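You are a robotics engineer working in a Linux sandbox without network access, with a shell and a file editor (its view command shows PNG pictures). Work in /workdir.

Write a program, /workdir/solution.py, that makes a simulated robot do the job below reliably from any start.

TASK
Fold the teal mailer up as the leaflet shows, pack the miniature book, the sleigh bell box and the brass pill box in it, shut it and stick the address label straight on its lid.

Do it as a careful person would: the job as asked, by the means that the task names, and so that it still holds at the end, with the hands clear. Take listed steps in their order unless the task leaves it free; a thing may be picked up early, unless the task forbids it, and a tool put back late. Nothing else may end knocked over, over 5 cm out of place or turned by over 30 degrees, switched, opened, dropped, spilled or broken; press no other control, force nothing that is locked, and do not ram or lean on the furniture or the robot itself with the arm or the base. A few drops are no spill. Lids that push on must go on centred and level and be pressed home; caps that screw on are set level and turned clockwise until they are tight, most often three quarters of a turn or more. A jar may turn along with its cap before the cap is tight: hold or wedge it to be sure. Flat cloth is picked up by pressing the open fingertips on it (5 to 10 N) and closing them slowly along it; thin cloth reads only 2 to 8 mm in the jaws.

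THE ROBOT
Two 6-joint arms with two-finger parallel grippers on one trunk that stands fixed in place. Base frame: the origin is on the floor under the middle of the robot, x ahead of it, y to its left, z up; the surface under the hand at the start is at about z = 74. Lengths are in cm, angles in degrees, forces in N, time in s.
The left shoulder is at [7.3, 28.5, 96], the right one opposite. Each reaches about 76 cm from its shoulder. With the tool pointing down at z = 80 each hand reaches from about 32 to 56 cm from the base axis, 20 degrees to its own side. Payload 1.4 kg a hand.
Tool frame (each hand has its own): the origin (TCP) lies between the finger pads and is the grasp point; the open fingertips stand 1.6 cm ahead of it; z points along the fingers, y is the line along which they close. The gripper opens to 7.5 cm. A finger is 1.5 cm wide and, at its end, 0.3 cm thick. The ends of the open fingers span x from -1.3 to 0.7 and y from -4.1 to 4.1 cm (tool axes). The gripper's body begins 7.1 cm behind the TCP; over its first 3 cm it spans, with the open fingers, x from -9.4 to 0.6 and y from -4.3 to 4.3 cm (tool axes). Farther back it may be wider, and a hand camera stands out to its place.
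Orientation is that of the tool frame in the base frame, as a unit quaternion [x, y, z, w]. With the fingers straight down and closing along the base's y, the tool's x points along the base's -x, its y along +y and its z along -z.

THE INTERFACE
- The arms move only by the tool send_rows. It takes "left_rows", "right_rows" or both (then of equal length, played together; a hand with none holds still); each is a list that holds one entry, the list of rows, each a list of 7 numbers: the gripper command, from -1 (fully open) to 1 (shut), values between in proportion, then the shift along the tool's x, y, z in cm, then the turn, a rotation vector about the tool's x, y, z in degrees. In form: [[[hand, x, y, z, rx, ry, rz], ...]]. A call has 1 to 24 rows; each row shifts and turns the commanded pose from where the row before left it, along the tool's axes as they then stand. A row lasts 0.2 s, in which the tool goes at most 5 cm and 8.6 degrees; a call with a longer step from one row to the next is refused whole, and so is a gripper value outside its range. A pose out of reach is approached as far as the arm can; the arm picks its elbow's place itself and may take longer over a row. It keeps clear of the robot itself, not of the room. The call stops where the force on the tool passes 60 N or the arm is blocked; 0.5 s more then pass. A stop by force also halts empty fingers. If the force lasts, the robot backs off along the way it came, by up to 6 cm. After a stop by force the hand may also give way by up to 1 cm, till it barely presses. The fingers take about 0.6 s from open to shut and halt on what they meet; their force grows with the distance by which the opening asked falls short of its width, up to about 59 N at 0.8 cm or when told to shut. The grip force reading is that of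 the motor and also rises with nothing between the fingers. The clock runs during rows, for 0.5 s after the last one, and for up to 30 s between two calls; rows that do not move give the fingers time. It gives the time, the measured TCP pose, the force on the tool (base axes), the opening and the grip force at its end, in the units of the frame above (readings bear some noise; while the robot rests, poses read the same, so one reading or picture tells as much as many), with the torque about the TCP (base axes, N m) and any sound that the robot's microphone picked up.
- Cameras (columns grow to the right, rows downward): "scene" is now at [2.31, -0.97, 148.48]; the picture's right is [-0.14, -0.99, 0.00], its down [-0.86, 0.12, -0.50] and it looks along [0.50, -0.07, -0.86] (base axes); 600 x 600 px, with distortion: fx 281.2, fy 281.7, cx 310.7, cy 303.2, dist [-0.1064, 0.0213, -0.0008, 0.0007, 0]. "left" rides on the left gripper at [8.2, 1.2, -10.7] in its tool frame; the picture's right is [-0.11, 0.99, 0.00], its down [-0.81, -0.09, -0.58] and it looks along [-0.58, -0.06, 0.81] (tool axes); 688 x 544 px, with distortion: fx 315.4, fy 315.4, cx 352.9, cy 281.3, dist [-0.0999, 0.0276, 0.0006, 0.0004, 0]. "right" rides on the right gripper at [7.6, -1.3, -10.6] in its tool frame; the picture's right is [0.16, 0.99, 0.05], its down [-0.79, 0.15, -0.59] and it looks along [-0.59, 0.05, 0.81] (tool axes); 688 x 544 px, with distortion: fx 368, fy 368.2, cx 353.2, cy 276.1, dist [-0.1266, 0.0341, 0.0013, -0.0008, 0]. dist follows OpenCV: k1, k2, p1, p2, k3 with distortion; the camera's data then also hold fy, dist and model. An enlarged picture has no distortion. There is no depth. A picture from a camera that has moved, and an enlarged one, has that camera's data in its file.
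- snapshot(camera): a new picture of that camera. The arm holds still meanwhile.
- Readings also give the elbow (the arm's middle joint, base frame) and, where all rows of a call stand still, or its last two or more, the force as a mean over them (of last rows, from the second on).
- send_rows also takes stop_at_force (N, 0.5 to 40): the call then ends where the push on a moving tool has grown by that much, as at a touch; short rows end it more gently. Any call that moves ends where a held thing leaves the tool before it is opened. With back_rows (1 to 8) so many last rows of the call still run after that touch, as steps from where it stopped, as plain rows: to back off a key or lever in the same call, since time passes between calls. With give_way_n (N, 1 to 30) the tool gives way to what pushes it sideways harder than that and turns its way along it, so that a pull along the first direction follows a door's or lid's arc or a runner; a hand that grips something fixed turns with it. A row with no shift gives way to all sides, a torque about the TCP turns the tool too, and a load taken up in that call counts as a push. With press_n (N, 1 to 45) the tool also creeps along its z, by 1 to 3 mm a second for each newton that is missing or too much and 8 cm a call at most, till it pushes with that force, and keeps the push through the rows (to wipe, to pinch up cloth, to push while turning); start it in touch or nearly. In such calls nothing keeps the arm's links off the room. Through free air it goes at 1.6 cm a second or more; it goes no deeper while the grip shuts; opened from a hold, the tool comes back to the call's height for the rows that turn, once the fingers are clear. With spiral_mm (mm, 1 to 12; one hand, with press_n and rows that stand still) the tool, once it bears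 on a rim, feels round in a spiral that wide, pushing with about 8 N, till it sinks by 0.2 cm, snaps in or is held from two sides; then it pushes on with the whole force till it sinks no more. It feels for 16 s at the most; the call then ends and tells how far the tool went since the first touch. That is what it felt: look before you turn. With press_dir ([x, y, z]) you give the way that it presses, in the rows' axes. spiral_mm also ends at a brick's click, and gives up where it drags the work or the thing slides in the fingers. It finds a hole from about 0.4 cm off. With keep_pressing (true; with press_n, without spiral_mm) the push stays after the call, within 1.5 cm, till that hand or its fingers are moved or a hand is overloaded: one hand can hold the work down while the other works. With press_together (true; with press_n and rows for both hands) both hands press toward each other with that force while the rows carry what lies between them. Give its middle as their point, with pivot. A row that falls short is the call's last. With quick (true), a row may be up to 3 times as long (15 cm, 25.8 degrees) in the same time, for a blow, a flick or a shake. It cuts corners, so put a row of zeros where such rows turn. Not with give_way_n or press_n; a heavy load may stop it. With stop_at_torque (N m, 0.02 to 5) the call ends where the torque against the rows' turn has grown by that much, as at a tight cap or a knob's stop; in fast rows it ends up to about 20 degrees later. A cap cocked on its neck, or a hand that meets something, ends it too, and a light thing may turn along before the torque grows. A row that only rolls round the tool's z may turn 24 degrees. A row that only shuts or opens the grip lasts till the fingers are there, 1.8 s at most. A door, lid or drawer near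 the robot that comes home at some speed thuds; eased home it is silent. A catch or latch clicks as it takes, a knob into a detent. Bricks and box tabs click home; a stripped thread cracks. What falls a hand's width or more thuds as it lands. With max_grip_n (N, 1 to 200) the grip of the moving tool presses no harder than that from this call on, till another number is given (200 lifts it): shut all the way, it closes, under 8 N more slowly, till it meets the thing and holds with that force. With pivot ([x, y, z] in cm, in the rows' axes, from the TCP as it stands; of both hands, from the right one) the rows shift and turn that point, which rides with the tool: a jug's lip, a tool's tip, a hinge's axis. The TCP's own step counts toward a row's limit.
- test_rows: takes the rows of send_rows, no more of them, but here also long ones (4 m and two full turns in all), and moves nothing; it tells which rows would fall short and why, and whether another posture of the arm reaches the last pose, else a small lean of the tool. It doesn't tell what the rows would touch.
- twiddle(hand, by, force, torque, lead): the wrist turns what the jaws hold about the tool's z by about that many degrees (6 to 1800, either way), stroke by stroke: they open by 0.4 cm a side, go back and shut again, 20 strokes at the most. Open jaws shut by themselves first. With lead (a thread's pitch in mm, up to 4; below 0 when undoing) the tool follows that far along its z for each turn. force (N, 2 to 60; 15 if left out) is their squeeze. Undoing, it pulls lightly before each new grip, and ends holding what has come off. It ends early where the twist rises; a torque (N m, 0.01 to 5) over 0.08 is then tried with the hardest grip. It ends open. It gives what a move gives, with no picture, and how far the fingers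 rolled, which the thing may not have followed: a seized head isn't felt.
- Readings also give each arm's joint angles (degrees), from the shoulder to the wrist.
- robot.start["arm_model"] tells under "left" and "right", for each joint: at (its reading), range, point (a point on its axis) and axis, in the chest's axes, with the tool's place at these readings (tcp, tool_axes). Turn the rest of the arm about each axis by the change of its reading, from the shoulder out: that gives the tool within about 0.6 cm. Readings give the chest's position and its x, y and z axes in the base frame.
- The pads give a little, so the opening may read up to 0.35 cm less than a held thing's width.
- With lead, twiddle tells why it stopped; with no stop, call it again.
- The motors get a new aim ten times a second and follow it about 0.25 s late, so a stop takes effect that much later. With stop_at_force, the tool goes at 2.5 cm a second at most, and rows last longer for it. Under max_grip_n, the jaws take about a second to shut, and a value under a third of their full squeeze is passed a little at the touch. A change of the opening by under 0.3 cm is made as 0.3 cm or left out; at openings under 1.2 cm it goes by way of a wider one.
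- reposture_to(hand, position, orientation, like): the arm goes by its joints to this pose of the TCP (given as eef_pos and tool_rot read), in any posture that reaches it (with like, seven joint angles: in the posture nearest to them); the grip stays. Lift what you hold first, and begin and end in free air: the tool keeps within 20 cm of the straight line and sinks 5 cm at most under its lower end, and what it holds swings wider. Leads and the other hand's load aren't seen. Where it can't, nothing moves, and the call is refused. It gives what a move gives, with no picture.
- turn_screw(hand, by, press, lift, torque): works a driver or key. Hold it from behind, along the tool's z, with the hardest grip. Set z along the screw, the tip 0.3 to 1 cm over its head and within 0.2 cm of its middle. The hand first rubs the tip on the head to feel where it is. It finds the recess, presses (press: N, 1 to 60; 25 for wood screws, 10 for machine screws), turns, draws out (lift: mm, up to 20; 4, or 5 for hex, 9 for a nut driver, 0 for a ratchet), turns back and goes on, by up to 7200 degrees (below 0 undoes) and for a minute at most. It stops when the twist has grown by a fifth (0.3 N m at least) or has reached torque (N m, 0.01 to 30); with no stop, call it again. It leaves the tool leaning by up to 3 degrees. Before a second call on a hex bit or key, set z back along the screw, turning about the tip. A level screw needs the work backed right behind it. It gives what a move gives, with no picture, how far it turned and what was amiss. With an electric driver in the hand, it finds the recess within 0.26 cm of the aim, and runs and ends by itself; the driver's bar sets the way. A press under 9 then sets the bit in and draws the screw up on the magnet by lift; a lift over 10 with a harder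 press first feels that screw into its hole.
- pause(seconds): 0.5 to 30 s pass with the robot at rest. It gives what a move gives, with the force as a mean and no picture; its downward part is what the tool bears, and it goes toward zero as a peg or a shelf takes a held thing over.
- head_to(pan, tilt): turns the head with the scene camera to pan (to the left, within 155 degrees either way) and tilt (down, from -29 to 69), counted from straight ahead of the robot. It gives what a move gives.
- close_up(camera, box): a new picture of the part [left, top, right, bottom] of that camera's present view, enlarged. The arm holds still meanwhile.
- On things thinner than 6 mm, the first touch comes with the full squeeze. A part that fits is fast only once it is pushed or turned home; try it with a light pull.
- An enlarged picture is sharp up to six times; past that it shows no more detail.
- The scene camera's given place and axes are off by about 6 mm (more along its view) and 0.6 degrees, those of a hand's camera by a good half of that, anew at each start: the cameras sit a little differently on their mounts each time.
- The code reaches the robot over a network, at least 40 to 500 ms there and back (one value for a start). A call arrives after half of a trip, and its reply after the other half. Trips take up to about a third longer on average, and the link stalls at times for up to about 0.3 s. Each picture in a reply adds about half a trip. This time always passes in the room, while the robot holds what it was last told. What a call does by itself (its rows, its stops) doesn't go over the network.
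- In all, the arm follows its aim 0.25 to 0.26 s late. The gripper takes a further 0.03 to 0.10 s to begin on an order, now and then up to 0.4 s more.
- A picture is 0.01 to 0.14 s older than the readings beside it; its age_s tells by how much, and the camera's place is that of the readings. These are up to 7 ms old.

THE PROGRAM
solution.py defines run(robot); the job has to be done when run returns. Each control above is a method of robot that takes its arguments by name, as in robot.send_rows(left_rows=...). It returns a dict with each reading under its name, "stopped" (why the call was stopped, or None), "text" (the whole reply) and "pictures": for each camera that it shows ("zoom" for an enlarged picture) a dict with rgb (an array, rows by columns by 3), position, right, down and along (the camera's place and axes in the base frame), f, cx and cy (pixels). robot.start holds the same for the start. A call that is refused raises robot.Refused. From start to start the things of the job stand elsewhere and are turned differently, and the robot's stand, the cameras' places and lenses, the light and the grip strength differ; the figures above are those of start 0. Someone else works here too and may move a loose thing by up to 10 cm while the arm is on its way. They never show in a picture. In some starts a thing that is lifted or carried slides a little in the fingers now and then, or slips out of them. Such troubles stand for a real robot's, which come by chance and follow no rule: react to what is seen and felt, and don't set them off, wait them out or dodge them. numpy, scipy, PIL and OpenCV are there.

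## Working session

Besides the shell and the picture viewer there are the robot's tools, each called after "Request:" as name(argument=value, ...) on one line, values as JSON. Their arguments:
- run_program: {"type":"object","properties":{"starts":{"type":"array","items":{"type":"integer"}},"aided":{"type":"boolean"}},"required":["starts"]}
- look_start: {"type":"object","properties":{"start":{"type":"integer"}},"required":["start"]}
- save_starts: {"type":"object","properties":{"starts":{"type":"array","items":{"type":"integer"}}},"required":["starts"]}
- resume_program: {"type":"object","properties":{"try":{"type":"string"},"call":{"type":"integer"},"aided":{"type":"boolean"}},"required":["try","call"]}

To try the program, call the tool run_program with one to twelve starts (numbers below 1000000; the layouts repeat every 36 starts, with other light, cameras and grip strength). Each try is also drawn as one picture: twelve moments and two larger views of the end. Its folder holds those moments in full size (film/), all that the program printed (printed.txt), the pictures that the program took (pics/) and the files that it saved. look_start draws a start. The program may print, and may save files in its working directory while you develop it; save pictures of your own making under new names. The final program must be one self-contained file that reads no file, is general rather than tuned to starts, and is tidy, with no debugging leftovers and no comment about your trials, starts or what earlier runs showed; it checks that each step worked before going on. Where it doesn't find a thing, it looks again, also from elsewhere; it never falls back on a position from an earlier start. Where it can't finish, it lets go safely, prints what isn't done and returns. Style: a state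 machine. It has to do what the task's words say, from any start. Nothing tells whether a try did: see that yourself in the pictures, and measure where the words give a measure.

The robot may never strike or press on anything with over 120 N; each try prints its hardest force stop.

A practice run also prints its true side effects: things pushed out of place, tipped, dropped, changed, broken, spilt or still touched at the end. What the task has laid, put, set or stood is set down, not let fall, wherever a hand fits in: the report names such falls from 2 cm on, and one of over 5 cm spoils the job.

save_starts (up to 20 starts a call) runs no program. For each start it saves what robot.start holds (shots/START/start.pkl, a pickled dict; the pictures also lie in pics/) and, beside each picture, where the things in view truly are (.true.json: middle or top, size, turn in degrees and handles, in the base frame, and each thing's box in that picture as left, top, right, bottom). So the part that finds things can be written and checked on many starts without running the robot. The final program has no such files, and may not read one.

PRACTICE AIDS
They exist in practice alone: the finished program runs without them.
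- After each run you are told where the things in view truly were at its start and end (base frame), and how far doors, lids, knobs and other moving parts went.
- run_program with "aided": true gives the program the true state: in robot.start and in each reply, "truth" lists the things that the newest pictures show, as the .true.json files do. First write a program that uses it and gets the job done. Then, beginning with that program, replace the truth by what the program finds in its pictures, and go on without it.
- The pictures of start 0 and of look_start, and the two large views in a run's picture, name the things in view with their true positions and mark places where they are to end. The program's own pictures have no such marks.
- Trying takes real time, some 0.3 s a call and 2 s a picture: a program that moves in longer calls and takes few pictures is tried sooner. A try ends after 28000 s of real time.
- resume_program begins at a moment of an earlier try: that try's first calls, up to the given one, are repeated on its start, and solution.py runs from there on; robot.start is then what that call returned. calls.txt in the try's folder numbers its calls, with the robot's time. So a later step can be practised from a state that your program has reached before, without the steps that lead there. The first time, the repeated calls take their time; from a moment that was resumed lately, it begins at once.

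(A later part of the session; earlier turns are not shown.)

```bash
cd /workdir && cat src/d_rig.py src/f_job.py
```

```text
class Trouble(Exception):
    """A step of the job cannot be carried out."""


OPEN = 7.5
FRICTION_LAG = np.array([0.14, 0.33, 0.27, 0.2, 0.3, 0.3])
JOINT_STIFFNESS = np.array([78.0, 78.0, 78.0, 11.0, 11.0, 11.0])
TIP, FLANK, PALM = np.array([(0.1, 0.0, 1.6), (-1.6, 0.0, 0.9), (0.6, 0.0, -7.1)])
MID_POSTURE = np.array([0.0, 30.0, 100.0, 35.0, 0.0, 0.0])
# Spreads of an arm's errors: joint zeros, gains and bends, swivel play, link lengths, base, camera aim.
ARM_SPREAD = np.repeat([2.5, 0.25, 0.2, 0.15, 0.23, 0.9, 0.8, 0.3], [6, 6, 6, 1, 4, 3, 3, 3])


def twist(x, centre=np.zeros(3)):
    return pose(p=x[:3]) @ about(centre, x[3:], 1.0)


def block(xs, ys, zs):
    return np.array(list(product(xs, ys, zs)), float)


def between(A, B, share):
    return pose(A[:3, :3] @ turn(rotvec(inv(A) @ B), share), A[:3, 3] + share * (B[:3, 3] - A[:3, 3]))


def apart(A, B):
    return np.linalg.norm(A[:3, 3] - B[:3, 3]), np.linalg.norm(rotvec(inv(A) @ B))


class Boxes:
    """Obstacles, each given by a frame and the corners that it bounds."""

    def __init__(self, boxes):
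        self.frames = np.array([inv(frame) for frame, _ in boxes])
        self.low, self.high = (np.array([[bound(corners, 0)] for _, corners in boxes]) for bound in (np.min, np.max))

    def gaps(self, points):
        """Each point's distance from the nearest box, negative inside."""
        local = points @ self.frames[:, :3, :3].transpose(0, 2, 1) + self.frames[:, None, :3, 3]
        beyond = np.maximum(self.low - local, local - self.high)
        return (np.linalg.norm(np.maximum(beyond, 0), axis=2) + np.minimum(beyond.max(2), 0)).min(0)


CHEST = Boxes([(np.eye(4), block((-12, 15), (-42, 42), (79, 84))), (np.eye(4), block((-12, 10), (-7, 7), (84, 150))),
               *((pose(p=(6, y, 84)), block((-5, 5), (-5, 5), (0, 16))) for y in (-30, 30))])
# Shifts of the hand at the start and at the end of a swing.
DETOURS = sorted(product((0 * Z, 8 * Z, 15 * Z, 8 * X, 8 * Z - 7 * X), repeat=2), key=lambda pair: np.abs(pair).sum())

# A hand's pose, its opening (None keeps it) and the force in newtons that its fingertips exert there.
Station = namedtuple("Station", "pose opening push", defaults=(None, (0.0, 0.0, 0.0)))


class Arm:
    """An arm's readings and command, and the calibration that links them to the hand's true pose."""

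    def __init__(self, start, name):
        self.name, self.side = name, 1 if name == "right" else -1
        self.kinematics = Kinematics(start, name)
        self.read(start)
        self.command, self.grip, self.adrift = self.reading, self.opening, True
        self.given_mount = inv(self.reading) @ Picture(start["pictures"][name]).T
        self.camera_at = self.given_mount[:3, 3]
        self.errors, self.lead = np.zeros(len(ARM_SPREAD)), np.zeros(6)
        self.sightings = []
        self.aim, self.push = self.pose(), np.zeros(3)

    def read(self, reply):
        self.reading = pose(Rotation.from_quat(reply[self.name + "_tool_rot"]).as_matrix(),
                            reply[self.name + "_eef_pos"])
        self.opening = reply[self.name + "_opening"]
        self.force = np.array(reply[self.name + "_contact_force"])

    def mount(self):
        return pose(self.given_mount[:3, :3] @ turn(self.errors[29:], 1.0), self.camera_at)

    def model(self, q, play, slopes=False):
        """The true tool pose at these joint readings, and if asked how it changes with the errors."""
        e = self.errors
        swing = (q - MID_POSTURE - [35 * self.side, 0, 0, 0, 0, 0]) / [50, 50, 50, 50, 50, 80]
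        T, points, axes = self.kinematics.chain(
            q + e[:6] + e[6:12] * swing + e[12:18] * swing ** 2 + np.eye(6)[0] * e[18] * play)
        links = np.diff(points[:5], axis=0) / self.kinematics.lengths[:, None]
        T = twist(e[23:29], points[0]) @ pose(p=e[19:23] @ links) @ T
        if not slopes:
            return T
        camera = T @ self.mount()
        joints = np.c_[np.radians(np.cross(axes, camera[:3, 3] - points)), axes]
        base = np.c_[np.radians(np.cross(np.eye(3), camera[:3, 3] - points[0])), np.eye(3)]
        return T, np.vstack([joints, joints * swing[:, None], joints * swing[:, None] ** 2, joints[0] * play,
                             np.c_[links, 0 * links], np.eye(6)[:3], base,
                             np.c_[np.zeros((3, 3)), camera[:3, :3].T]]).T

    def play(self):
        return self.lead[0] / FRICTION_LAG[0]

    def at(self, q):
        return self.model(q, self.play())

    def pose(self):
        return self.at(self.kinematics.solve(self.reading)[0])

    def joints_for(self, T):
        """The joint readings at which the hand truly has this pose, and their spare range."""
        q, spare = self.kinematics.solve(T)
        for _ in range(3):
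            q, spare = self.kinematics.solve(self.kinematics.chain(q + self.errors[:6])[0]
                                             @ inv(self.model(q, self.play())) @ T, self.errors[:6])
        return q, spare

    def within_reach(self, T, spot=TIP, spare=3.0, most=20):
        """The pose, leaned toward the shoulder and rolled about a spot of the hand as far as the joints need."""
        point = apply(T, spot)
        axis = unit(np.cross(point - self.kinematics.base, Z))
        for lean in range(most):
            option = about(point, axis, lean) @ T
            q, left = self.joints_for(option)
            excess = abs(q[5]) + spare + 0.5 - self.kinematics.range[5, 1]
            if 0 < excess < 15:
                option = option @ about(spot, Z, -excess * np.sign(q[5]))
                left = self.joints_for(option)[1]
            if left >= spare:
                return option
        return T

    def give(self, q, spot=TIP):
        """By how many degrees each joint yields to a newton at a spot of the hand, along each axis."""
        T, points, axes = self.kinematics.chain(q)
        return np.degrees(np.cross(axes, apply(T, spot) - points) / 100 / JOINT_STIFFNESS[:, None])

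    def pushing(self):
        """The force that the fingertips exert, from how far the joints lag behind their command."""
        q, wanted = (self.kinematics.solve(T)[0] for T in (self.reading, self.command))
        return np.linalg.lstsq(self.give(q), wanted - self.lead - q, rcond=None)[0]

    def solids(self):
        """Convex hulls around the arm; the first five, the gripper, show in its own camera."""
        T, half = self.pose(), self.opening / 2
        parts = [block((-9.7, 0.9), (-4.6, 4.6), (-10.5, -6.8))]
        for s in (-1, 1):
            parts += [np.vstack([block((-0.6, 0.8), (half - 0.15, half + 0.45), (1.75,)),
                                 block((-6.5, 0.9), (half - 0.15, half + 2.2), (-4.4,))]) * [1, s, 1],
                      block((-9.6, 0.9), (half - 0.15, half + 2.4), (-7, -4.2)) * [1, s, 1]]
        parts += [block((-8, -1), (-3.5, 3.5), (-20, -10)),
                  np.vstack([block((-1, 0), (-1.2, 1.2), (-13, -10)),
                             self.camera_at + block((-2, 3), (-2.3, 2.3), (-3.5, 1))])]
        joints, cube = self.kinematics.chain(self.kinematics.solve(T)[0])[1], block(*[(-4, 4)] * 3)
        return [apply(T, part) for part in parts] + [np.vstack([a + cube, b + cube])
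                                                     for a, b in zip(joints[1:4], joints[2:5])]

    def gaps(self, q, opening, obstacles):
        """About how many cm a posture keeps from the joints' ends, and each part from the chest and obstacles."""
        def balls(T, joints):
            return np.vstack([joints[2:5], (joints[2] + joints[3]) / 2, apply(T, parts)])

        parts = np.vstack([self.camera_at, block((-8, -4.4, -1), (-3.5, 3.5), (-8,)),
                           *(block((x,), (-opening / 2, opening / 2), (z,)) for x, z in ((-1.5, -3), (0, 1)))])
        radii = np.repeat([4, 2, 0.6], [4, 9, 2])
        true = balls(self.at(q), self.kinematics.chain(q + self.errors[:6])[1])
        chest = np.minimum(CHEST.gaps(true), CHEST.gaps(balls(*self.kinematics.chain(q)[:2]))) - 1.5
        nearest = np.minimum(obstacles.gaps(true), chest)
        return np.r_[((self.kinematics.range - q[:, None]) * [-1, 1]).min() / 3, nearest - radii]

    def room(self, T, obstacles):
        """The least of those gaps at a pose, the fingers' apart."""
        q, spare = self.joints_for(T)
        return min(spare / 3, self.gaps(q, OPEN, obstacles)[:-4].min())

    def camera_room(self, station):
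        """How far the camera keeps from the chest in the pose that is commanded to get a station's push."""
        q = self.joints_for(station.pose)[0]
        return CHEST.gaps(apply(self.kinematics.chain(q + self.give(q) @ station.push)[0], [self.camera_at]))[0] - 4

    def way(self, end, opening, obstacles, speed):
        """Postures, a row apart, that lead to an end posture directly or else by the freest detour."""
        start, best = self.joints_for(self.aim)[0], None
        wanted = np.minimum(np.minimum(self.gaps(start, opening, obstacles), self.gaps(end, opening, obstacles)), 2.5)
        for first, last in DETOURS:
            marks = [start, *(self.joints_for(pose(p=shift) @ self.at(q))[0]
                              for shift, q in ((first, start), (last, end)) if np.any(shift)), end]
            postures = []
            for a, b in zip(marks, marks[1:]):
                poses = [self.at(q) for q in np.linspace(a, b, 5)]
                rows = 4 * max(max(np.divide(apart(A, B), (0.2 * speed, 7.6))) for A, B in zip(poses, poses[1:]))
                postures += [*np.linspace(a, b, max(1, math.ceil(rows)) + 1)[1:]]
            lack = max((wanted - self.gaps(q, opening, obstacles)).max() for q in postures)
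            if best is None or lack < best[0] - 0.3:
                best = lack, postures
            if best[0] < 0.6:
                break
        log('way', self.name, best[0], first, last) if best[0] > .6 else 0
        return best[1]

    def calibrate(self):
        """Fits the errors to the camera poses that were measured against the mailer."""
        for _ in range(5):
            H, g = np.diag(ARM_SPREAD ** -2.0), -self.errors / ARM_SPREAD ** 2
            for q, play, seen, spread in self.sightings:
                T, J = self.model(q, play, slopes=True)
                camera = T @ self.mount()
                miss = np.r_[seen[:3, 3] - camera[:3, 3], rotvec(seen @ inv(camera))]
                weight = np.linalg.inv(spread + 0.08 ** 2 * np.eye(6))
                H, g = H + J.T @ weight @ J, g + J.T @ weight @ miss
            self.errors = self.errors + np.linalg.solve(H, g)


class Rig:
    """Moves the hands along paths of true poses and takes pictures."""

    def __init__(self, robot):
        self.robot = robot
        self.left, self.right = (Arm(robot.start, name) for name in HANDS)
        self.arms = {-1: self.left, 1: self.right}
        self.scene_mount = np.eye(4)
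        self.clicks = 0

    def take(self, reply):
        for arm in self.arms.values():
            arm.read(reply)
        self.clicks += reply["text"].count("click")
        return reply

    def wait(self, seconds=0.5):
        self.take(self.robot.pause(seconds=seconds))

    def move(self, paths, speed=10.0, bearing=TIP, **options):
        """Leads hands through their stations or plain poses, all in step; bearing is the spot that pushes."""
        tracks = {arm: [Station(arm.aim, arm.grip, arm.push)] for arm in paths}
        for stations in zip(*paths.values()):
            legs = {}
            for arm, station in zip(paths, stations):
                start, (T, opening, push) = tracks[arm][-1], station if isinstance(station, tuple) else Station(station)
                legs[arm] = (start, Station(T, start.opening if opening is None else opening, np.array(push, float)))
            rows = max(max(np.divide((*apart(a.pose, b.pose), np.linalg.norm(a.push - b.push)),
                                     (0.2 * speed, min(7.0, 2.5 + 0.5 * speed), 2.5))) for a, b in legs.values())
            rows = max(1, math.ceil(rows - 0.02))
            for arm, (a, b) in legs.items():
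                tracks[arm] += [Station(between(a.pose, b.pose, share), a.opening + share * (b.opening - a.opening),
                                        a.push + share * (b.push - a.push)) for share in np.arange(1, rows + 1) / rows]
        return self.follow({arm: track[1:] for arm, track in tracks.items()}, bearing, **options)

    def follow(self, tracks, bearing=TIP, **options):
        tracks = {arm: [Station(arm.within_reach(T), *rest) for T, *rest in track] for arm, track in tracks.items()}
        joints = {arm: [arm.joints_for(T) for T, _, _ in [Station(arm.aim)] + track] for arm, track in tracks.items()}
        for arm, postures in joints.items():
            worst = min(postures[1:], key=lambda posture: posture[1])
            if worst[1] < 0.5:
                raise Trouble(f"the {arm.name} hand cannot reach along its path (joints {worst[0].round()})")
        first = 0
        while first < len(next(iter(tracks.values()))):
            rows = {arm.name + "_rows": [[self.row(arm, track[k], joints[arm][k][0], joints[arm][k + 1][0], bearing)
                                          for k in range(first, min(first + 24, len(track)))]]
                    for arm, track in tracks.items()}
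            reply = self.take(self.robot.send_rows(**rows, **options))
            let_go = re.search(r"row (\d+).*held thing left", reply["text"])
            first += int(let_go[1]) if let_go else 24
            if reply["stopped"] or "out of reach" in reply["text"]:
                for arm in tracks:
                    arm.command, arm.adrift = arm.reading, True
                    if not let_go:
                        arm.aim, arm.push = arm.pose(), np.zeros(3)
                if not let_go:
                    raise Trouble(f"a move was cut short ({reply['stopped'] or 'out of reach'})")

    def anchor(self, arm):
        """Gives a resting arm its commanded pose anew, since a stopped call leaves that pose in doubt."""
        self.take(self.robot.reposture_to(hand=arm.name, position=arm.command[:3, 3].tolist(),
                                          orientation=Rotation.from_matrix(arm.command[:3, :3]).as_quat().tolist()))
        arm.adrift = False

    @staticmethod
    def row(arm, station, before, after, bearing):
        """The row for one step; each joint's command leads by what friction and the push hold it back."""
        arm.aim, arm.grip, arm.push = station
        arm.lead = np.clip(arm.lead + after - before, -FRICTION_LAG, FRICTION_LAG)
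        command = arm.kinematics.chain(after + arm.lead + arm.give(after, bearing) @ arm.push)[0]
        step = inv(arm.command) @ command
        shift, spin = step[:3, 3], rotvec(step)
        share = 1 / max(1.0, np.linalg.norm(shift) / 4.9, np.linalg.norm(spin) / 8.5)
        arm.command = arm.command @ pose(turn(spin, share), shift * share)
        return [float(v) for v in (np.clip(1 - 2 * arm.grip / OPEN, -1, 1), *shift * share, *spin * share)]

    def picture(self, arm=None, box=None):
        """A picture from a hand's camera or the head's, with the camera's calibrated pose."""
        name = arm.name if arm else "scene"
        if box is None:
            picture = Picture(self.robot.snapshot(camera=name)["pictures"][name])
        else:
            picture = Picture(self.robot.close_up(camera=name, box=[int(v) for v in box])["pictures"]["zoom"])
        picture.arm = arm
        if arm:
            arm.reading = picture.T @ inv(arm.given_mount)
            picture.T = arm.pose() @ arm.mount()
        else:
            picture.T = picture.T @ self.scene_mount
        for other in self.arms.values():
            picture.hide(other.solids()[:5] if other is arm else other.solids())
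        return picture


def hand(lean=(0, 0), heading=0.0):
    """Fingers down with the gripper's bulge toward the heading, the top leaning by degrees toward (x, y)."""
    return turn([-lean[1], lean[0], 0], 1.0) @ turn(Z, heading) @ DOWN


def tip_at(point, R, spot=TIP):
    """The tool pose that puts a spot of the hand at a point."""
    return pose(R, point - R @ spot)


def polar(size, degrees):
    return size * np.array([math.cos(math.radians(degrees)), math.sin(math.radians(degrees))])


def backed(station, distance):
    """A station drawn back along the fingers."""
    return Station(station.pose @ pose(p=-distance * Z), station.opening)


def raised(station, height):
    return Station(pose(p=height * Z) @ station.pose, station.opening)


TABLE = block((-200, 200), (-200, 200), (-10, 0))
# Where a hand looks at the blank from: shift from its middle, lean and heading, as for the right hand.
VIEWS = (((0, 0, 14), (-10, -5), 20), ((-6, -6, 10), (0, 0), -20), ((-9, -10, 8), (-20, -20), -50),
         ((6, -10, 7), (-5, 10), 0), ((12, 0, 12), (-25, -10), 30), ((3, 7, 6), (-10, -25), 60),
         ((-5, 6, 10), (10, -20), 95), ((-12, 0, 6), (-25, 0), 120), ((-6, -8, 6), (15, -10), 80),
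         ((-10, -3, 7), (0, -35), 10))


class Bench:
    """What the robot knows of its work, and the moves and looks that all steps share."""

    def __init__(self, robot):
        self.rig = Rig(robot)
        self.arms = self.rig.arms
        self.scene = self.mailer = self.label = None
        self.table, self.fixtures, self.attempt = 74.0, {}, 0

    def obstacles(self, arm=None, place=None):
        """The table, the mailer at its own or another place, what stands around and, for an arm, the other hand."""
        boxes = [(pose(p=self.table * Z), TABLE), *self.fixtures.values()]
        if self.mailer:
            place = self.mailer.T if place is None else place
            boxes += zip((place @ T for T in folded(self.mailer.angles).values()), OUTLINES)
        if arm:
            other = self.arms[-arm.side]
            boxes += [(other.aim, block((-10, 1.5), (-5.5, 5.5), (-21, -4))),
                      (other.aim, other.camera_at + block((-8, 3), (-3, 3), (-3, 3)))]
        return Boxes(boxes)

    def swing(self, goals, speed=18.0):
        """Brings hands to their stations or plain poses through free air."""
        ways = {}
        for arm, goal in goals.items():
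            T, grip, _ = goal if isinstance(goal, Station) else Station(goal)
            grip = arm.grip if grip is None else grip
            end, spare = arm.joints_for(arm.within_reach(T))
            if spare < 0.5:
                raise Trouble(f"the {arm.name} hand cannot reach its station (joints {end.round()})")
            ways[arm] = [Station(arm.at(q), grip, np.zeros(3)) for q in arm.way(end, grip, self.obstacles(arm), speed)]
        rows = max(map(len, ways.values()))
        self.rig.follow({arm: way + way[-1:] * (rows - len(way)) for arm, way in ways.items()})

    def rest(self, *arms):
        """Takes hands up and aside, out of the head's view."""
        self.swing({arm: pose(hand((-15, 10 * arm.side)), (28, -47 * arm.side, 103)) for arm in arms})
        for arm in arms:
            if arm.adrift:
                log('anchor', arm.name, arm.reading[:3, 3])
                self.rig.anchor(arm)
                log('anchored', arm.reading[:3, 3])

    def overview(self):
        """An enlarged picture of the mailer from the head."""
        pixels = self.scene.project(np.vstack([*map(apply, self.mailer.places(), OUTLINES)]))
        middle, half = (pixels.min(0) + pixels.max(0)) / 2, np.ptp(pixels, axis=0).max() / 2 + 18
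        return self.rig.picture(box=np.clip([*middle - half, *middle + half], 0, len(self.scene.rgb)))

    def look(self, ranges=(), slide=1.5, arms=()):
        """Measures the mailer's place and angles anew; ranges bound the creases that may have moved."""
        T, angles, results = self.mailer.T, self.mailer.angles, []
        for lost in (False, True):
            self.mailer.T, self.mailer.angles = T, dict(angles)
            if lost:
                search_mailer(self.mailer, self.rig.picture(), 16, range(-48, 49, 8))
            pictures = [self.overview(), *map(self.rig.picture, arms)]
            expected, matched = track_mailer(self.mailer, pictures, slide, dict(ranges))
            log('tipshift', *[self.mailer.T[:3, :3].T @ (apply(p.T @ inv(p.arm.mount()), TIP) - apply(p.arm.pose(), TIP)) for p in pictures[1:]]) if arms else 0
            log('LOOK', self.mailer.T[:2, 3].round(1), round(rotvec(self.mailer.T)[2], 1), fmt({k: self.mailer.angles[k] for k in ranges}, -1), f'{matched.sum()}/{expected.sum():.0f}', *[f'{nm(n)}:{b}/{a:.0f}' for n, a, b in zip(NAMES, expected, matched) if n in ranges and b < .5 * a], '| true', truth_text())
            results.append((matched.sum() - 0.2 * expected.sum(), self.mailer.T, self.mailer.angles))
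            if matched.sum() >= 0.45 * expected.sum():
                return
        merit, self.mailer.T, self.mailer.angles = max(results, key=lambda result: result[0])
        if merit < 0:
            self.mailer.T, self.mailer.angles = T, angles
            raise Trouble("the mailer is lost from sight")

    def turn_head(self, pan, tilt):
        self.rig.take(self.rig.robot.head_to(pan=pan, tilt=tilt))
        self.scene = self.rig.picture()

    def find_blank(self):
        """Finds the flat blank, and by its known shape the table's height and the head camera's aim."""
        self.rest(*self.arms.values())
        self.turn_head(*((0, 62), (20, 55), (-20, 55))[self.attempt % 3])
        mailer = Mailer(pose(p=(42, 0, self.table)))
        if search_mailer(mailer, self.scene, 32, range(0, 360, 8)) < 0.45:
            return False
        self.mailer = mailer
        view = self.overview()
        given = view.T
        expected, matched, _ = fit_mailer(mailer, [view], 3.0, {}, [(1.5, 0.7)], (2.5, 1.5, 0.8, 0.4, 0.2))
        shift = pose(p=given[:3, 3] - view.T[:3, 3])
        mailer.T = shift @ mailer.T
        log('blank', mailer.T[:3, 3], rotvec(mailer.T)[2], matched.sum(), expected.sum(), truth_text())
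        if matched.sum() < 0.4 * expected.sum():
            return False
        self.table, self.rig.scene_mount = mailer.T[2, 3], inv(given) @ shift @ view.T
        return True

    def find_label(self, picture):
        """Finds the label on its feeder in a picture from the head."""
        rough, _ = match_label(picture, pose(p=(42, 28, self.table + FEEDER_HIGH)), 36, 0.4, range(-180, 1, 10))
        self.label, match = match_label(picture, rough, 2, 0.2, range(0, 360, 3))
        self.fixtures["feeder"] = self.label, np.vstack([FEEDER, LABEL])
        log('label', self.label[:3, 3], rotvec(self.label)[2], match, true_of('address label'))
        return match > 0.33

    def survey(self):
        """Finds what stands around the blank: the label's feeder, the tray and the open carton."""
        if self.attempt:
            self.turn_head(*((12, 58), (-12, 58), (0, 52))[self.attempt % 3])
            self.look()
        self.scene = picture = self.rig.picture()
        tops = [find_thing(picture, thing, pose(p=(42, -30, self.table + 2)), 34, 0.25) for thing in THINGS]
        middles = [found[0][:2, 3] for found in tops if found]
        if len(middles) < 2:
            return False
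        self.fixtures["tray"] = find_tray(picture, pose(p=(*np.mean(middles, 0), self.table)))
        T, match = find_carton(picture, pose(p=(64, 34, self.table)))
        if match > 0.45:
            self.fixtures["carton"] = T, CARTON
        log({k: (T[:2, 3].round(1), round(rotvec(T)[2])) for k, (T, _) in self.fixtures.items()}, match, true_of('order tray'))
        return self.find_label(picture)

    def sight(self, arm, slack=1.5, reaches=()):
        """Refines an arm's calibration by its camera's view of the mailer, whose angles may be off by some degrees."""
        self.rig.wait()
        picture = self.rig.picture(arm)
        expected, matched, spread = fit_mailer(self.mailer, [picture], 0.0, dict.fromkeys(NAMES[1:], slack),
                                               [(2.0, 5.0)], (*reaches, 0.8, 0.4, 0.2, 0.2))
        log(arm.name, int(expected.sum()), matched.sum(), 'miss', picture.T[:3, 3] - (arm.pose() @ arm.mount())[:3, 3]); before = apply(arm.pose(), TIP)
        if matched.sum() > max(80, 0.4 * expected.sum()):
            arm.sightings.append((arm.kinematics.solve(arm.reading)[0], arm.play(), picture.T, spread[-6:, -6:]))
            arm.calibrate()
            arm.aim = arm.pose()
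        log('sight', arm.name, int(expected.sum()), matched.sum(), apply(picture.T @ inv(arm.mount()), TIP) - before, apply(arm.pose(), TIP) - before) if slack else 0
        return picture

    def calibrate(self, s):
        """Looks at the blank from many poses with one hand and fits that arm's errors."""
        arm, pictures, place = self.arms[s], [], self.mailer.T
        arm.sightings, arm.errors, arm.camera_at = [], 0 * arm.errors, arm.given_mount[:3, 3]
        arm.aim, obstacles = arm.pose(), self.obstacles()
        for shift, lean, heading in VIEWS:
            middle = apply(place, (0, 5, 0)) + np.multiply(shift, (1, s, 1))
            views = [arm.within_reach(pose(hand(np.multiply(lean, (1, s)), s * heading * share), middle + extra), TIP, 6, 50)
                     for extra in (0, 4 * X, 5 * Z, 9 * X, 5 * (X + Z + s * Y), 14 * X) for share in (1, 0.6)]
            with suppress(Trouble):
                self.swing({arm: Station(max(views, key=lambda T: min(arm.room(T, obstacles), 3)), OPEN)})
            pictures.append(self.sight(arm, 0.0, (4.0, 3.0, 2.0) * (len(arm.sightings) < 2) + (1.5,)))
        for _ in range(3):
            arm.camera_at = sight_fingertips(arm, pictures)
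            arm.calibrate()
        log(len(arm.sightings), 'camera', arm.camera_at - arm.given_mount[:3, 3], 'zeros', arm.errors[:6].round(1))
        self.rest(arm)
        self.look()
        return len(arm.sightings) >= 6 and apart(place, self.mailer.T)[0] < 0.4
```

```bash
cd /workdir && cat src/i_lid.py src/k_main.py; ./ly 116_start14 640 720 220
```

```text
class Closing(Packing):
    """Folds the lid's wings and tuck flap and shuts the lid with all three inside."""

    def pin_wall(self, s):
        """Holds the box down by the top of a side wall, clear of the lid's wing."""
        if self.arms[s].push[2] >= 0:
            self.pin(self.arms[s], (9.3 * s, -2, HIGH + CARD), sided(s, 35, -19, 61))

    def fold_wing(self, s):
        arm, wing = self.arms[s], ("wing", s)

        def facing(azimuth):
            return turn(Z, -s * azimuth) @ sided(s, 55, 0, 180)

        def gripping(angle, opening=0.0):
            return self.station(crease.at(angle, 2.6), facing(angle), opening)

        def on(angle, gap=0.0, force=0.0):
            return self.station(crease.at(angle, 4.4, -0.5 - gap), facing(np.interp(angle, (50, 160), (20, 70))), 0.0,
                                force * crease.out(angle + 90))

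        self.look({"lid": (-20, 50), wing: (-20, 130)})
        if self.mailer.angles[wing] > 90:
            return True
        crease = Crease(wing, self.mailer.angles, 17.9)
        self.pin_wall(-s)
        if self.mailer.angles[wing] < 40:
            self.swing({arm: backed(gripping(5, 3.0), 7)})
            self.work(arm, [gripping(5, 3.0)], 6)
            if self.shut(arm, [gripping(5)], 30) < 0.1:
                raise Trouble("the fingers miss the lid's wing")
            self.work(arm, [gripping(angle) for angle in range(15, 96, 10)], 5)
            self.work(arm, [gripping(70), gripping(60, 2.5), gripping(60, 2.5), backed(gripping(60, 2.5), 6)], 6)
        else:
            self.swing({arm: backed(on(35, 1), 4)})
        self.work(arm, [backed(on(35, 1), 4), on(35, 1), on(50)], 8)
        self.work(arm, [on(angle, force=np.interp(angle, (60, 160), (0.5, 2.5))) for angle in np.linspace(65, 165, 7)], 4)
        self.peek('over', arm)
        self.rig.wait(3)
        self.work(arm, [on(angle) for angle in (140, 110, 80)] + [backed(on(70), 6)], 7)
        self.mailer.angles[wing] = 95
        self.withdraw(s, -s)
        self.look({"lid": (-20, 50), wing: (0, 130)})
        return self.mailer.angles[wing] > 86

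    def fold_tuck(self):
        arm = self.rig.right

        def gripping(lid, tuck, opening=0.0):
            place = folded({**self.mailer.angles, "lid": lid, "tuck": tuck})["tuck"]
            return self.station(apply(place, (3.0, TUCK_Y + 2.8, CARD / 2)),
                                place[:3, :3] @ pointing(turn(Z, -15) @ Y, -X), opening)

        self.look({"tuck": (-10, 110)})
        lid, tuck = self.mailer.angles["lid"], self.mailer.angles["tuck"] + 10
        if tuck > 50:
            return True
        self.pin_wall(-1)
        self.swing({arm: backed(gripping(lid, tuck, OPEN), 6)})
        self.work(arm, [gripping(lid, tuck, OPEN)], 6)
        if self.shut(arm, [gripping(lid, tuck)], 35) < 0.1:
            raise Trouble("the fingers miss the tuck flap")
        self.work(arm, [gripping(lid - 0.13 * angle, angle) for angle in np.linspace(tuck + 10, 95, 9)], 5)
        self.peek('bent', arm)
        self.rig.wait(2)
        self.work(arm, [gripping(lid - 7, 75), gripping(lid, 55), *[gripping(lid, 55, 3.0)] * 2, backed(gripping(lid, 55, 3.0), 7)], 6)
        self.mailer.angles["tuck"] = 52
        self.withdraw(1)
        self.look({"tuck": (-10, 110)})
        return self.mailer.angles["tuck"] > 35

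    def lower_lid(self):
        arm, crease = self.rig.right, Crease("lid", self.mailer.angles, np.clip(self.mailer.T[1, 3] - 4, -6, 2))

        def on(angle, force=0.0):
            return self.station(crease.at(angle, 9.6, -0.15), sided(1, 28, -8), 0.0, force * crease.out(angle + 90), TIP_CORNER * [1, 0, 1])

        start = self.mailer.angles["lid"] - 8
        self.pin_wall(-1)
        self.swing({arm: raised(on(start), 6)})
        self.work(arm, [on(start)], 6)
        self.work(arm, [on(angle, 2.5) for angle in np.linspace(start + 12, 68, 6)], 3)
        self.peek('lowered', arm)
        self.work(arm, [on(50), on(35), raised(on(30), 6)], 6)
        self.mailer.angles["lid"] = 35
        self.withdraw(1)
        self.look({"lid": (0, 60)})
        return self.mailer.angles["lid"] > 22

    def close_lid(self):
        arm = self.rig.right

        def astride(lid, tuck, force=0.0):
            """One fingertip on the tuck flap, the other just over the lid."""
            places = folded({**self.mailer.angles, "lid": lid, "tuck": tuck})
            rear, front = apply(places["lid"], (-4.5, TUCK_Y - 2.2, -0.3)), apply(places["tuck"], (-4.5, TUCK_Y + 3.6, 0))
            slope = math.degrees(math.atan2(rear[2] - front[2], rear[1] - front[1]))
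            R, opening = turn(X, max(slope, 0)) @ sided(1, 28, 0, 180), np.linalg.norm(rear - front)
            return self.station(front, R, opening, force * places["tuck"][:3, :3] @ (0, 0.4, 1), fingertip(R, -Y, opening))

        def pressing(lid, lean, opening, force):
            R = turn(X, lean) @ sided(1, 28, 0, 180)
            point = apply(folded({**self.mailer.angles, "lid": lid})["lid"], (-4.5, TUCK_Y - 2.2, 0))
            return self.station(point, R, opening, -force * Z, fingertip(R, Y, opening))

        lid, tuck = self.mailer.angles["lid"], self.mailer.angles["tuck"]
        self.pin_wall(-1)
        self.swing({arm: raised(astride(lid, tuck), 5)})
        self.work(arm, [raised(astride(lid, tuck), 1)], 5)
        self.work(arm, [astride(lid, tuck), astride(52, tuck + 5, 1.3)], 3)
        curling = [(53, angle, force) for angle, force in np.linspace((tuck + 15, 2.2), (112, 4), 5)]
        entering = [(55, 113, 3.8), (62, 113, 3.5), (68, 111, 3), (71, 108, 2.5), (72, 108, 2), (74, 106, 1.5), (76, 105, 1)]
        inside = astride(68, 109).pose[2, 3]
        if not self.steer(arm, [astride(*step) for step in curling + entering], 2, lambda: arm.pose()[2, 3] < inside):
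            self.work(arm, [astride(53, 108, 2), astride(48, 65), raised(astride(48, 60), 5)], 3)
            self.mailer.angles["tuck"] = 58
            self.withdraw(1)
            self.look({"lid": (20, 60)})
            return False
        self.steer(arm, [pressing(74, 42, 4.0, 3), pressing(77, 30, 4.5, 3.5), pressing(82, 15, 5, 4), pressing(90, 8, 5, 5)], 1.5)
        self.work(arm, [pressing(93, 8, 5, 9)], 2)
        self.peek('shut', arm)
        self.rig.wait(3)
        self.work(arm, [raised(pressing(90, 8, 5, 0), 6)], 5)
        self.mailer.angles.update({"lid": 90, "tuck": 90, ("wing", 1): 92, ("wing", -1): 92})
        self.withdraw(-1)
        return self.is_shut()

    def is_shut(self):
        """Sights along the top of the box from its side: no teal may show above the walls."""
        arm = self.rig.right
        self.swing({arm: self.station((13.5, -2, 5), sided(1, 45, 0, 180), OPEN)})
        self.rig.wait()
        picture = self.rig.picture(arm)
        spots = apply(self.mailer.T, block((WING_X,), np.linspace(-4, 0, 9), (HIGH + CARD + 0.9,)))
        teal = sample(teal_of(picture), picture.project(spots)[None])[..., 1] > 0.22
        log('teal above', teal.mean(), truth_text())
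        self.withdraw(1)
        if teal.mean() > 0.3:
            self.mailer.angles["tuck"] = 60
            self.look({"lid": (20, 62)})
        return teal.mean() <= 0.3


# A state's action, which tells whether its check passed, and the state to go back to if not (None: itself).
State = namedtuple("State", "action fallback", defaults=(None,))
ATTEMPTS = 4


class Job(Labelling):
    """The state machine: each state that passes its check leads to the next one."""

    def states(self):
        return {
            "find the blank": State(self.find_blank),
            "survey the table": State(self.survey),
            "calibrate the left arm": State(partial(self.calibrate, -1)),
            "calibrate the right arm": State(partial(self.calibrate, 1)),
            "lay the blank ready": State(self.place_blank),
            "lift the lid's wing": State(self.lift_wing, "lay the blank ready"),
            "crease the front wall": State(self.crease_front, "lay the blank ready"),
            "raise the front wall": State(self.raise_front, "lay the blank ready"),
            "raise the back wall": State(self.raise_back, "lay the blank ready"),
            "fold the right ears in": State(partial(self.fold_ears, 1)),
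            "fold the left ears in": State(partial(self.fold_ears, -1)),
            "make room for the right side": State(partial(self.slide_box, (-3, 10), ROOM_FOR_FLAP)),
            "bend the right side up": State(partial(self.raise_flap, 1), "fold the right ears in"),
            "roll the right side over": State(self.first_side, "make room for the right side"),
            "set the left ears again": State(partial(self.fold_ears, -1)),
            "make room for the left side": State(partial(self.slide_box, (-10, 3), flipped(ROOM_FOR_FLAP))),
            "bend the left side up": State(partial(self.raise_flap, -1), "set the left ears again"),
            "roll the left side over": State(self.second_side, "make room for the left side"),
            "make room for packing": State(partial(self.slide_box, (-7, 4), ROOM_FOR_PACKING + ROOM_FOR_LID)),
            "pack the pill box": State(partial(self.pack, PILL_BOX, 0)),
            "pack the sleigh bell box": State(partial(self.pack, BELL_BOX, -1)),
            "pack the book": State(partial(self.pack, BOOK, 1)),
            "make room for the lid": State(partial(self.slide_box, (-8, 5), ROOM_FOR_LID)),
            "fold the right wing": State(partial(self.fold_wing, 1)),
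            "fold the left wing": State(partial(self.fold_wing, -1)),
            "fold the tuck flap": State(self.fold_tuck),
            "lower the lid": State(self.lower_lid),
            "shut the lid": State(self.close_lid),
            "turn the box to the label": State(self.face_label),
            "peel the label": State(self.peel_label),
            "lay the label on the lid": State(self.lay_label, "peel the label"),
            "press the label down straight": State(self.press_label),
        }

    def let_go(self):
        """Sets down what a hand carries, frees both hands and takes them to rest."""
        for arm in sorted(self.arms.values(), key=lambda arm: -arm.push[2]):
            T, opening = arm.pose(), min(arm.opening + 1.5, OPEN) if 0.02 < arm.opening - arm.grip else None
            if arm.grip == 0 and arm.opening > 3:
                T = pose(p=(self.table + 0.8 - apply(T, TIP)[2]) * Z) @ T
                with suppress(Trouble):
                    self.rig.move({arm: [T]}, 3, stop_at_force=12)
                T = arm.pose()
            with suppress(Trouble):
                if T[2, 3] < self.table + 24:
                    self.rig.move({arm: [T, *[Station(T, opening)] * 3, pose(p=2 * Z - 6 * T[:3, 2]) @ T]}, 4, max_grip_n=200)
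            for _ in range(2):
                with suppress(Trouble, self.rig.robot.Refused):
                    self.rest(arm)
                    break
                with suppress(Trouble):
                    self.rig.move({arm: [pose(p=2 * Z - 8 * arm.side * Y) @ arm.pose()]}, 5, stop_at_force=15)

    def run(self, name=None, stop=None):
        states = self.states()
        names, failures = list(states), dict.fromkeys(states, 0)
        name = name or names[0]
        while name and name != stop:
            self.attempt = failures[name]
            log('STATE', name, self.attempt or '')
            try:
                passed = states[name].action()
            except (Trouble, self.rig.robot.Refused) as trouble:
                log('TROUBLE', [f'{f.name}:{f.lineno}' for f in traceback.extract_tb(trouble.__traceback__)][1:], trouble)
                print(f"Trouble trying to {name}: {trouble}")
                self.let_go()
                passed = False
            failures[name] += not passed
            if failures[name] >= ATTEMPTS:
                self.let_go()
                print("Not done: " + ", ".join(names[names.index(name):][:1]))
                return
            name = [*names, None][names.index(name) + 1] if passed else states[name].fallback or name
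            self.checkpoint(name)
[643] steer [-0.3 -0.2 -0.5] lid=60 tuck=55 Wl=92 Wr=90 @40.0,5.7,-89 | [-4.3 -4.8 11. ] [0.2 0.5 -1.2] 5.3
[645] steer [-0.5 -0.2 -0.4] lid=60 tuck=63 Wl=92 Wr=90 @40.0,5.7,-89 | [-4.3 -4.8 10.8] [0.1 1.7 -1.6] 5.02
[647] steer [-0.5 -0.2 -0.3] lid=60 tuck=74 Wl=92 Wr=90 @40.0,5.7,-89 | [-4.3 -4.5 10.6] [-0.2 3.5 -2.1] 4.73
[649] steer [-0.3 -0.2 -0.1] lid=59 tuck=89 Wl=92 Wr=90 @40.0,5.7,-89 | [-4.3 -4. 10.6] [-0.7 5. -2.6] 4.44
[651] steer [0.5 0.2 1. ] lid=50 tuck=110 Wl=92 Wr=90 @40.0,5.7,-89 | [-4.7 -2.8 11.7] [-0.8 5.8 -3.6] 3.88
[653] steer [0.4 0.2 0.7] lid=54 tuck=111 Wl=92 Wr=90 @40.0,5.7,-89 | [-4.7 -3. 11.1] [-0.5 5.3 -3.5] 3.88
[655] steer [0.4 0.2 0.6] lid=62 tuck=112 Wl=92 Wr=90 @40.0,5.7,-89 | [-4.7 -3.4 9.8] [0.3 3.8 -2.5] 3.88
[657] steer [0.3 0.1 0.3] lid=70 tuck=108 Wl=92 Wr=90 @40.0,5.7,-89 | [-4.6 -3.9 8.6] [0.2 3.2 -2. ] 3.88
[659] steer [0.5 0.1 1.1] lid=70 tuck=108 Wl=92 Wr=90 @40.0,5.7,-89 | [-4.6 -3.8 8.8] [-0.1 2.6 -3.5] 4.22
[661] steer [0.3 0.2 1.1] lid=70 tuck=108 Wl=92 Wr=90 @40.0,5.7,-89 | [-4.7 -4. 8.7] [-0.6 3. -4.8] 3.91
[663] steer [0.4 0.5 1.6] lid=68 tuck=108 Wl=92 Wr=90 @40.0,5.7,-89 | [-5. -4. 8.9] [-1. 3.1 -6.6] 4.18
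[665] steer [0.6 0.8 1.9] lid=68 tuck=110 Wl=92 Wr=90 @40.0,5.7,-89 | [-5.3 -3.9 8.9] [-0.3 2. -7.4] 4.17
[669] LOOK [39.8 5.8] -88.9 lid=59 264/350 @40.0,5.7,-89
[670] STATE shut the lid 1
[675] steer [-0. -0.7 -1. ] lid=65 tuck=103 Wl=92 Wr=90 @40.0,5.7,-89 | [-3.7 -4.3 10.4] [-0.2 0.1 -0.1] 5.05
[677] steer [0.2 -0.3 -0.4] lid=65 tuck=103 Wl=92 Wr=90 @40.0,5.7,-89 | [-4.2 -3.9 10.9] [-0.2 -0. 0. ] 5.05
[679] steer [0.2 -0.1 0. ] lid=65 tuck=103 Wl=92 Wr=90 @40.0,5.7,-89 | [-4.4 -3.5 11. ] [-0.2 0. -0.1] 4.61
[681] steer [0.2 0.1 0.3] lid=65 tuck=103 Wl=92 Wr=90 @40.0,5.7,-89 | [-4.6 -3.3 11.2] [-0.5 0.5 -0.7] 4.3
[683] steer [-0.2 0.2 0.4] lid=64 tuck=103 Wl=92 Wr=90 @40.0,5.7,-89 | [-4.8 -3.5 11.2] [-0.8 2.8 -2. ] 4.01
[685] steer [-0.2 0.1 -0.1] lid=64 tuck=103 Wl=92 Wr=90 @40.0,5.7,-89 | [-4.6 -3.6 10.4] [-0.7 3.1 -1.4] 4.01
[687] steer [-0.1 0.4 0.6] lid=62 tuck=105 Wl=92 Wr=90 @40.0,5.7,-89 | [-4.9 -3.8 10. ] [-0.7 4.2 -2.2] 4.01
[689] steer [0. 0.5 0.8] lid=67 tuck=105 Wl=92 Wr=90 @40.0,5.7,-89 | [-5. -4. 9.2] [-0.8 4.3 -2.8] 4.01
[691] steer [0.2 0.5 0.9] lid=70 tuck=105 Wl=92 Wr=90 @40.0,5.7,-89 | [-5.1 -4.1 8.7] [-0.5 3.8 -3.2] 4.01
[693] steer [0.2 0.5 1.1] lid=70 tuck=106 Wl=92 Wr=90 @40.0,5.7,-89 | [-5.1 -4. 8.7] [-0.2 3.5 -3.9] 4.0
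[695] steer [0.3 0.5 1.4] lid=70 tuck=106 Wl=92 Wr=90 @40.0,5.7,-89 | [-5. -4. 8.8] [-0.6 3.8 -5.7] 3.98
[697] steer [0.5 0.8 1.9] lid=68 tuck=109 Wl=92 Wr=90 @40.0,5.7,-89 | [-5.3 -3.9 8.9] [-0.2 2.7 -7.2] 4.22
[701] LOOK [39.8 5.8] -88.9 lid=59 262/346 @40.0,5.7,-89
[702] STATE shut the lid 2
[707] steer [-0.1 -0.9 -0.9] lid=66 tuck=103 Wl=92 Wr=90 @40.0,5.7,-89 | [-3.6 -4.3 10.6] [-0. 0.2 -0.4] 5.03
[709] steer [0.1 -0.4 -0.4] lid=66 tuck=103 Wl=92 Wr=90 @40.0,5.7,-89 | [-4. -3.9 10.9] [-0.2 0.2 -0.4] 5.03
[711] steer [0.3 -0.2 -0. ] lid=66 tuck=103 Wl=92 Wr=90 @40.0,5.7,-89 | [-4.3 -3.5 11. ] [-0.4 0.3 -0.5] 4.74
[713] steer [0.2 -0.2 0.1] lid=66 tuck=103 Wl=92 Wr=90 @40.0,5.7,-89 | [-4.3 -3.3 11. ] [-0.1 0.6 -0.6] 4.45
[715] steer [-0.2 -0.1 0.3] lid=63 tuck=103 Wl=92 Wr=90 @40.0,5.7,-89 | [-4.4 -3.4 11.1] [-1. 3.3 -2.3] 3.86
[717] steer [-0.2 0.1 0.1] lid=59 tuck=104 Wl=92 Wr=90 @40.0,5.7,-89 | [-4.6 -3.6 10.6] [-0.7 3.8 -2.1] 3.88
[719] steer [-0.1 0.3 0.6] lid=63 tuck=105 Wl=92 Wr=90 @40.0,5.7,-89 | [-4.8 -3.8 10. ] [-1. 4.9 -3. ] 3.88
```

```bash
cd /workdir && sed -n 1,75p src/c_model.py; ./ly 116_start14 560 642 200 | grep -v "^\[...\] shut" | tail -32; ls runs/116_start14 | tail -30 | tr '\n' ' '; ls runs/116_start14/film
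```

```text
# The mailer's frame: x to its right, y toward the lid, z up from the table under its floor.
CARD = 0.3
HALF_LONG, HALF_WIDE, HIGH = 9.82, 5.9, 6.31
EAR_X, WING_X, WING, ROLL = 9.49, 8.72, 5.33, 0.67
LID_Y, TUCK_Y = 12.23, 23.66


def mirrored(points, sx=1, sy=1):
    return [(sx * x, sy * y) for x, y in points]


def cut_pattern():
    """Each panel's parent, a point on its crease, the way it extends, and its outline."""
    def across(points):
        return points + mirrored(points, sx=-1)[::-1]

    def along(points):
        return points + mirrored(points, sy=-1)[::-1]

    top, inner = HALF_LONG + HIGH, HALF_LONG + HIGH + ROLL
    ear = [(EAR_X, 6.3), (14.5, 6.3), (14.9, 6.7), (14.9, 10.4), (12.42, 11.76), (EAR_X, 11.93)]
    wing = [(WING_X, 12.47), (9.55, 12.6), (10.4, 12.97), (11.2, 13.55), (12.1, 14.45), (13.05, 15.7),
            (14.05, 17.27), (14.05, 21.1), (WING_X, 22.95)]
    panels = {
        "floor": (None, (0, 0), Y, across([(HALF_LONG, -HALF_WIDE), (HALF_LONG, HALF_WIDE)])),
        "front": ("floor", (0, -HALF_WIDE), -Y,
                  across([(0.3, -11.1), (0.85, -11.5), (1.05, -12.14), (EAR_X, -12.14), (EAR_X, -HALF_WIDE)])),
        "back": ("floor", (0, HALF_WIDE), Y, across([(EAR_X, HALF_WIDE), (EAR_X, LID_Y)])),
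        "lid": ("back", (0, LID_Y), Y, across([(WING_X, LID_Y), (WING_X, TUCK_Y)])),
        "tuck": ("lid", (0, TUCK_Y), Y,
                 across([(8.22, TUCK_Y), (8.22, 26.95), (8.04, 27.87), (7.52, 28.65), (6.74, 29.17), (5.82, 29.35)])),
    }
    for s in (-1, 1):
        panels["outer", s] = ("floor", (s * HALF_LONG, 0), s * X,
                              mirrored(along([(HALF_LONG, HALF_WIDE), (10.4, 6.05), (top, 6.05)]), s))
        panels["top", s] = (("outer", s), (s * top, 0), s * X, mirrored(along([(top, 5.63), (inner, 5.61)]), s))
        panels["inner", s] = (("top", s), (s * inner, 0), s * X, mirrored(along([(inner, 5.61), (22.8, 5.33)]), s))
        panels["front ear", s] = ("front", (s * EAR_X, 0), s * X, mirrored(ear, s, -1))
        panels["back ear", s] = ("back", (s * EAR_X, 0), s * X, mirrored(ear, s))
        panels["wing", s] = ("lid", (s * WING_X, 0), s * X, mirrored(wing, s))
    return panels


PANELS = cut_pattern()
SLOTS = [mirrored([(8.88, 1.86), (9.36, 1.86), (9.36, 4.33), (8.88, 4.33)], sx, sy)
         for sx in (-1, 1) for sy in (-1, 1)]


def folded(angles):
    """For each panel, the motion that takes it from the flat blank to its folded place."""
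    places = {}
    for name, (parent, crease, outward, _) in PANELS.items():
        places[name] = np.eye(4) if parent is None else places[parent] @ about(
            np.array([*crease, CARD / 2]), (outward[1], -outward[0], 0), angles.get(name, 0.0))
    return places


class Picture:
    """A picture with its camera's lens and pose."""

    def __init__(self, data):
        self.rgb = np.asarray(data["rgb"])
        axes = Rotation.from_matrix(np.array([data["right"], data["down"], data["along"]]).T).as_matrix()
        self.T = pose(axes, data["position"])
        self.focal = np.array([data["f"], data.get("fy", data["f"])])
        self.centre = np.array([data["cx"], data["cy"]])
        self.dist = np.array(data.get("dist", np.zeros(5)), float)
        self.hidden = np.zeros(self.rgb.shape[:2], np.uint8)

    def hide(self, solids):
        """Marks the pixels that convex solids cover, each given by its corners."""
        for corners in solids:
            local = apply(inv(self.T), corners)
[560] STATE fold the right wing 
[561] LOOK [39.7 5.8] -89.0 lid=-0 Wr=5 342/425 @39.9,5.7,-89
[565] sight left 243 212 [0.08 0.21 0.03] [0.02 0.04 0. ]
[567] pin before 8 | [-9. -2. 6.5] [-0.5 0.3 -1.7] 0.0
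[568] pin before 26.0 | [-9.1 -2. 6.2] [-0.5 0.2 -9.3] 0.0
[569] pinned | [-9.4 -2.6 5.5] [-1.7 -0.7 -25.5] 0.0
[578] over lid=-5 Wr=157 @40.0,5.7,-89 | [4.8 4.8 12.7] [-0.7 1.5 -0.7] 0.0
[584] LOOK [39.7 5.7] -88.9 lid=-2 Wr=91 355/455 lid:2/15 @40.0,5.7,-89
[585] STATE fold the left wing 
[586] LOOK [39.7 5.7] -89.0 lid=-2 Wl=1 358/453 lid:2/15 @40.0,5.7,-89
[590] sight right 360 308 [0.31 -0.53 0.38] [0.24 -0.34 0.19]
[592] pin before 8 | [9.1 -2.1 6.7] [-1.2 0.6 -2.3] 0.0
[593] pin before 26.0 | [9.2 -2.1 6.6] [-1.1 0.4 -10.8] 0.0
[594] pinned | [9.6 -2.6 5.8] [-1. 0.2 -27.5] 0.0
[603] over lid=-5 Wl=161 Wr=90 @40.0,5.8,-89 | [-4.9 4.9 12.4] [-0.3 0.1 1.2] 0.0
[609] LOOK [39.8 5.8] -88.9 lid=-1 Wl=93 342/429 lid:5/17 @40.0,5.8,-89
[610] STATE fold the tuck flap 
[611] LOOK [39.8 5.8] -88.9 tuck=3 341/432 @40.0,5.8,-89
[615] sight left 294 257 [-0. 0.18 0.02] [0. 0.03 0.01]
[617] pin before 8 | [-9.2 -2. 6.5] [0.3 0.6 -2.2] 0.0
[618] pin before 26.0 | [-9.2 -2. 6.3] [0.7 0.6 -10. ] 0.0
[619] pinned | [-9.4 -2.7 5.5] [-0.6 -0.3 -25.7] 0.0
[625] bent lid=-5 tuck=88 Wl=92 Wr=90 @40.0,5.8,-89 | [2.4 5.4 18.8] [0.1 2.7 -1.4] 0.24
[629] LOOK [39.8 5.8] -88.9 tuck=52 345/503 @40.0,5.8,-89
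[630] STATE lower the lid 
[634] lowered lid=69 tuck=48 Wl=92 Wr=90 @40.0,5.8,-89 | [1.9 -2.8 10. ] [0.2 -1.1 -1.8] 0.0
[637] LOOK [39.8 5.8] -88.9 lid=33 305/437 lid:0/3 @40.0,5.8,-89
[638] STATE shut the lid 
p733_s.pk p739_s.jpg p739_s.pk p741_s.jpg p741_s.pk p743_s.jpg p743_s.pk p745_s.jpg p745_s.pk p747_s.jpg p747_s.pk p749_s.jpg p749_s.pk p751_s.jpg p751_s.pk p753_s.jpg p753_s.pk p755_s.jpg p755_s.pk p757_s.jpg p757_s.pk p759_s.jpg p759_s.pk p761_s.jpg p761_s.pk p765_s.jpg p765_s.pk pics printed.txt solution.py 00_0s.png
01_39s.png
02_89s.png
03_148s.png
04_233s.png
05_364s.png
06_590s.png
07_732s.png
08_908s.png
09_992s.png
10_1219s.png
11_1451s.png
```

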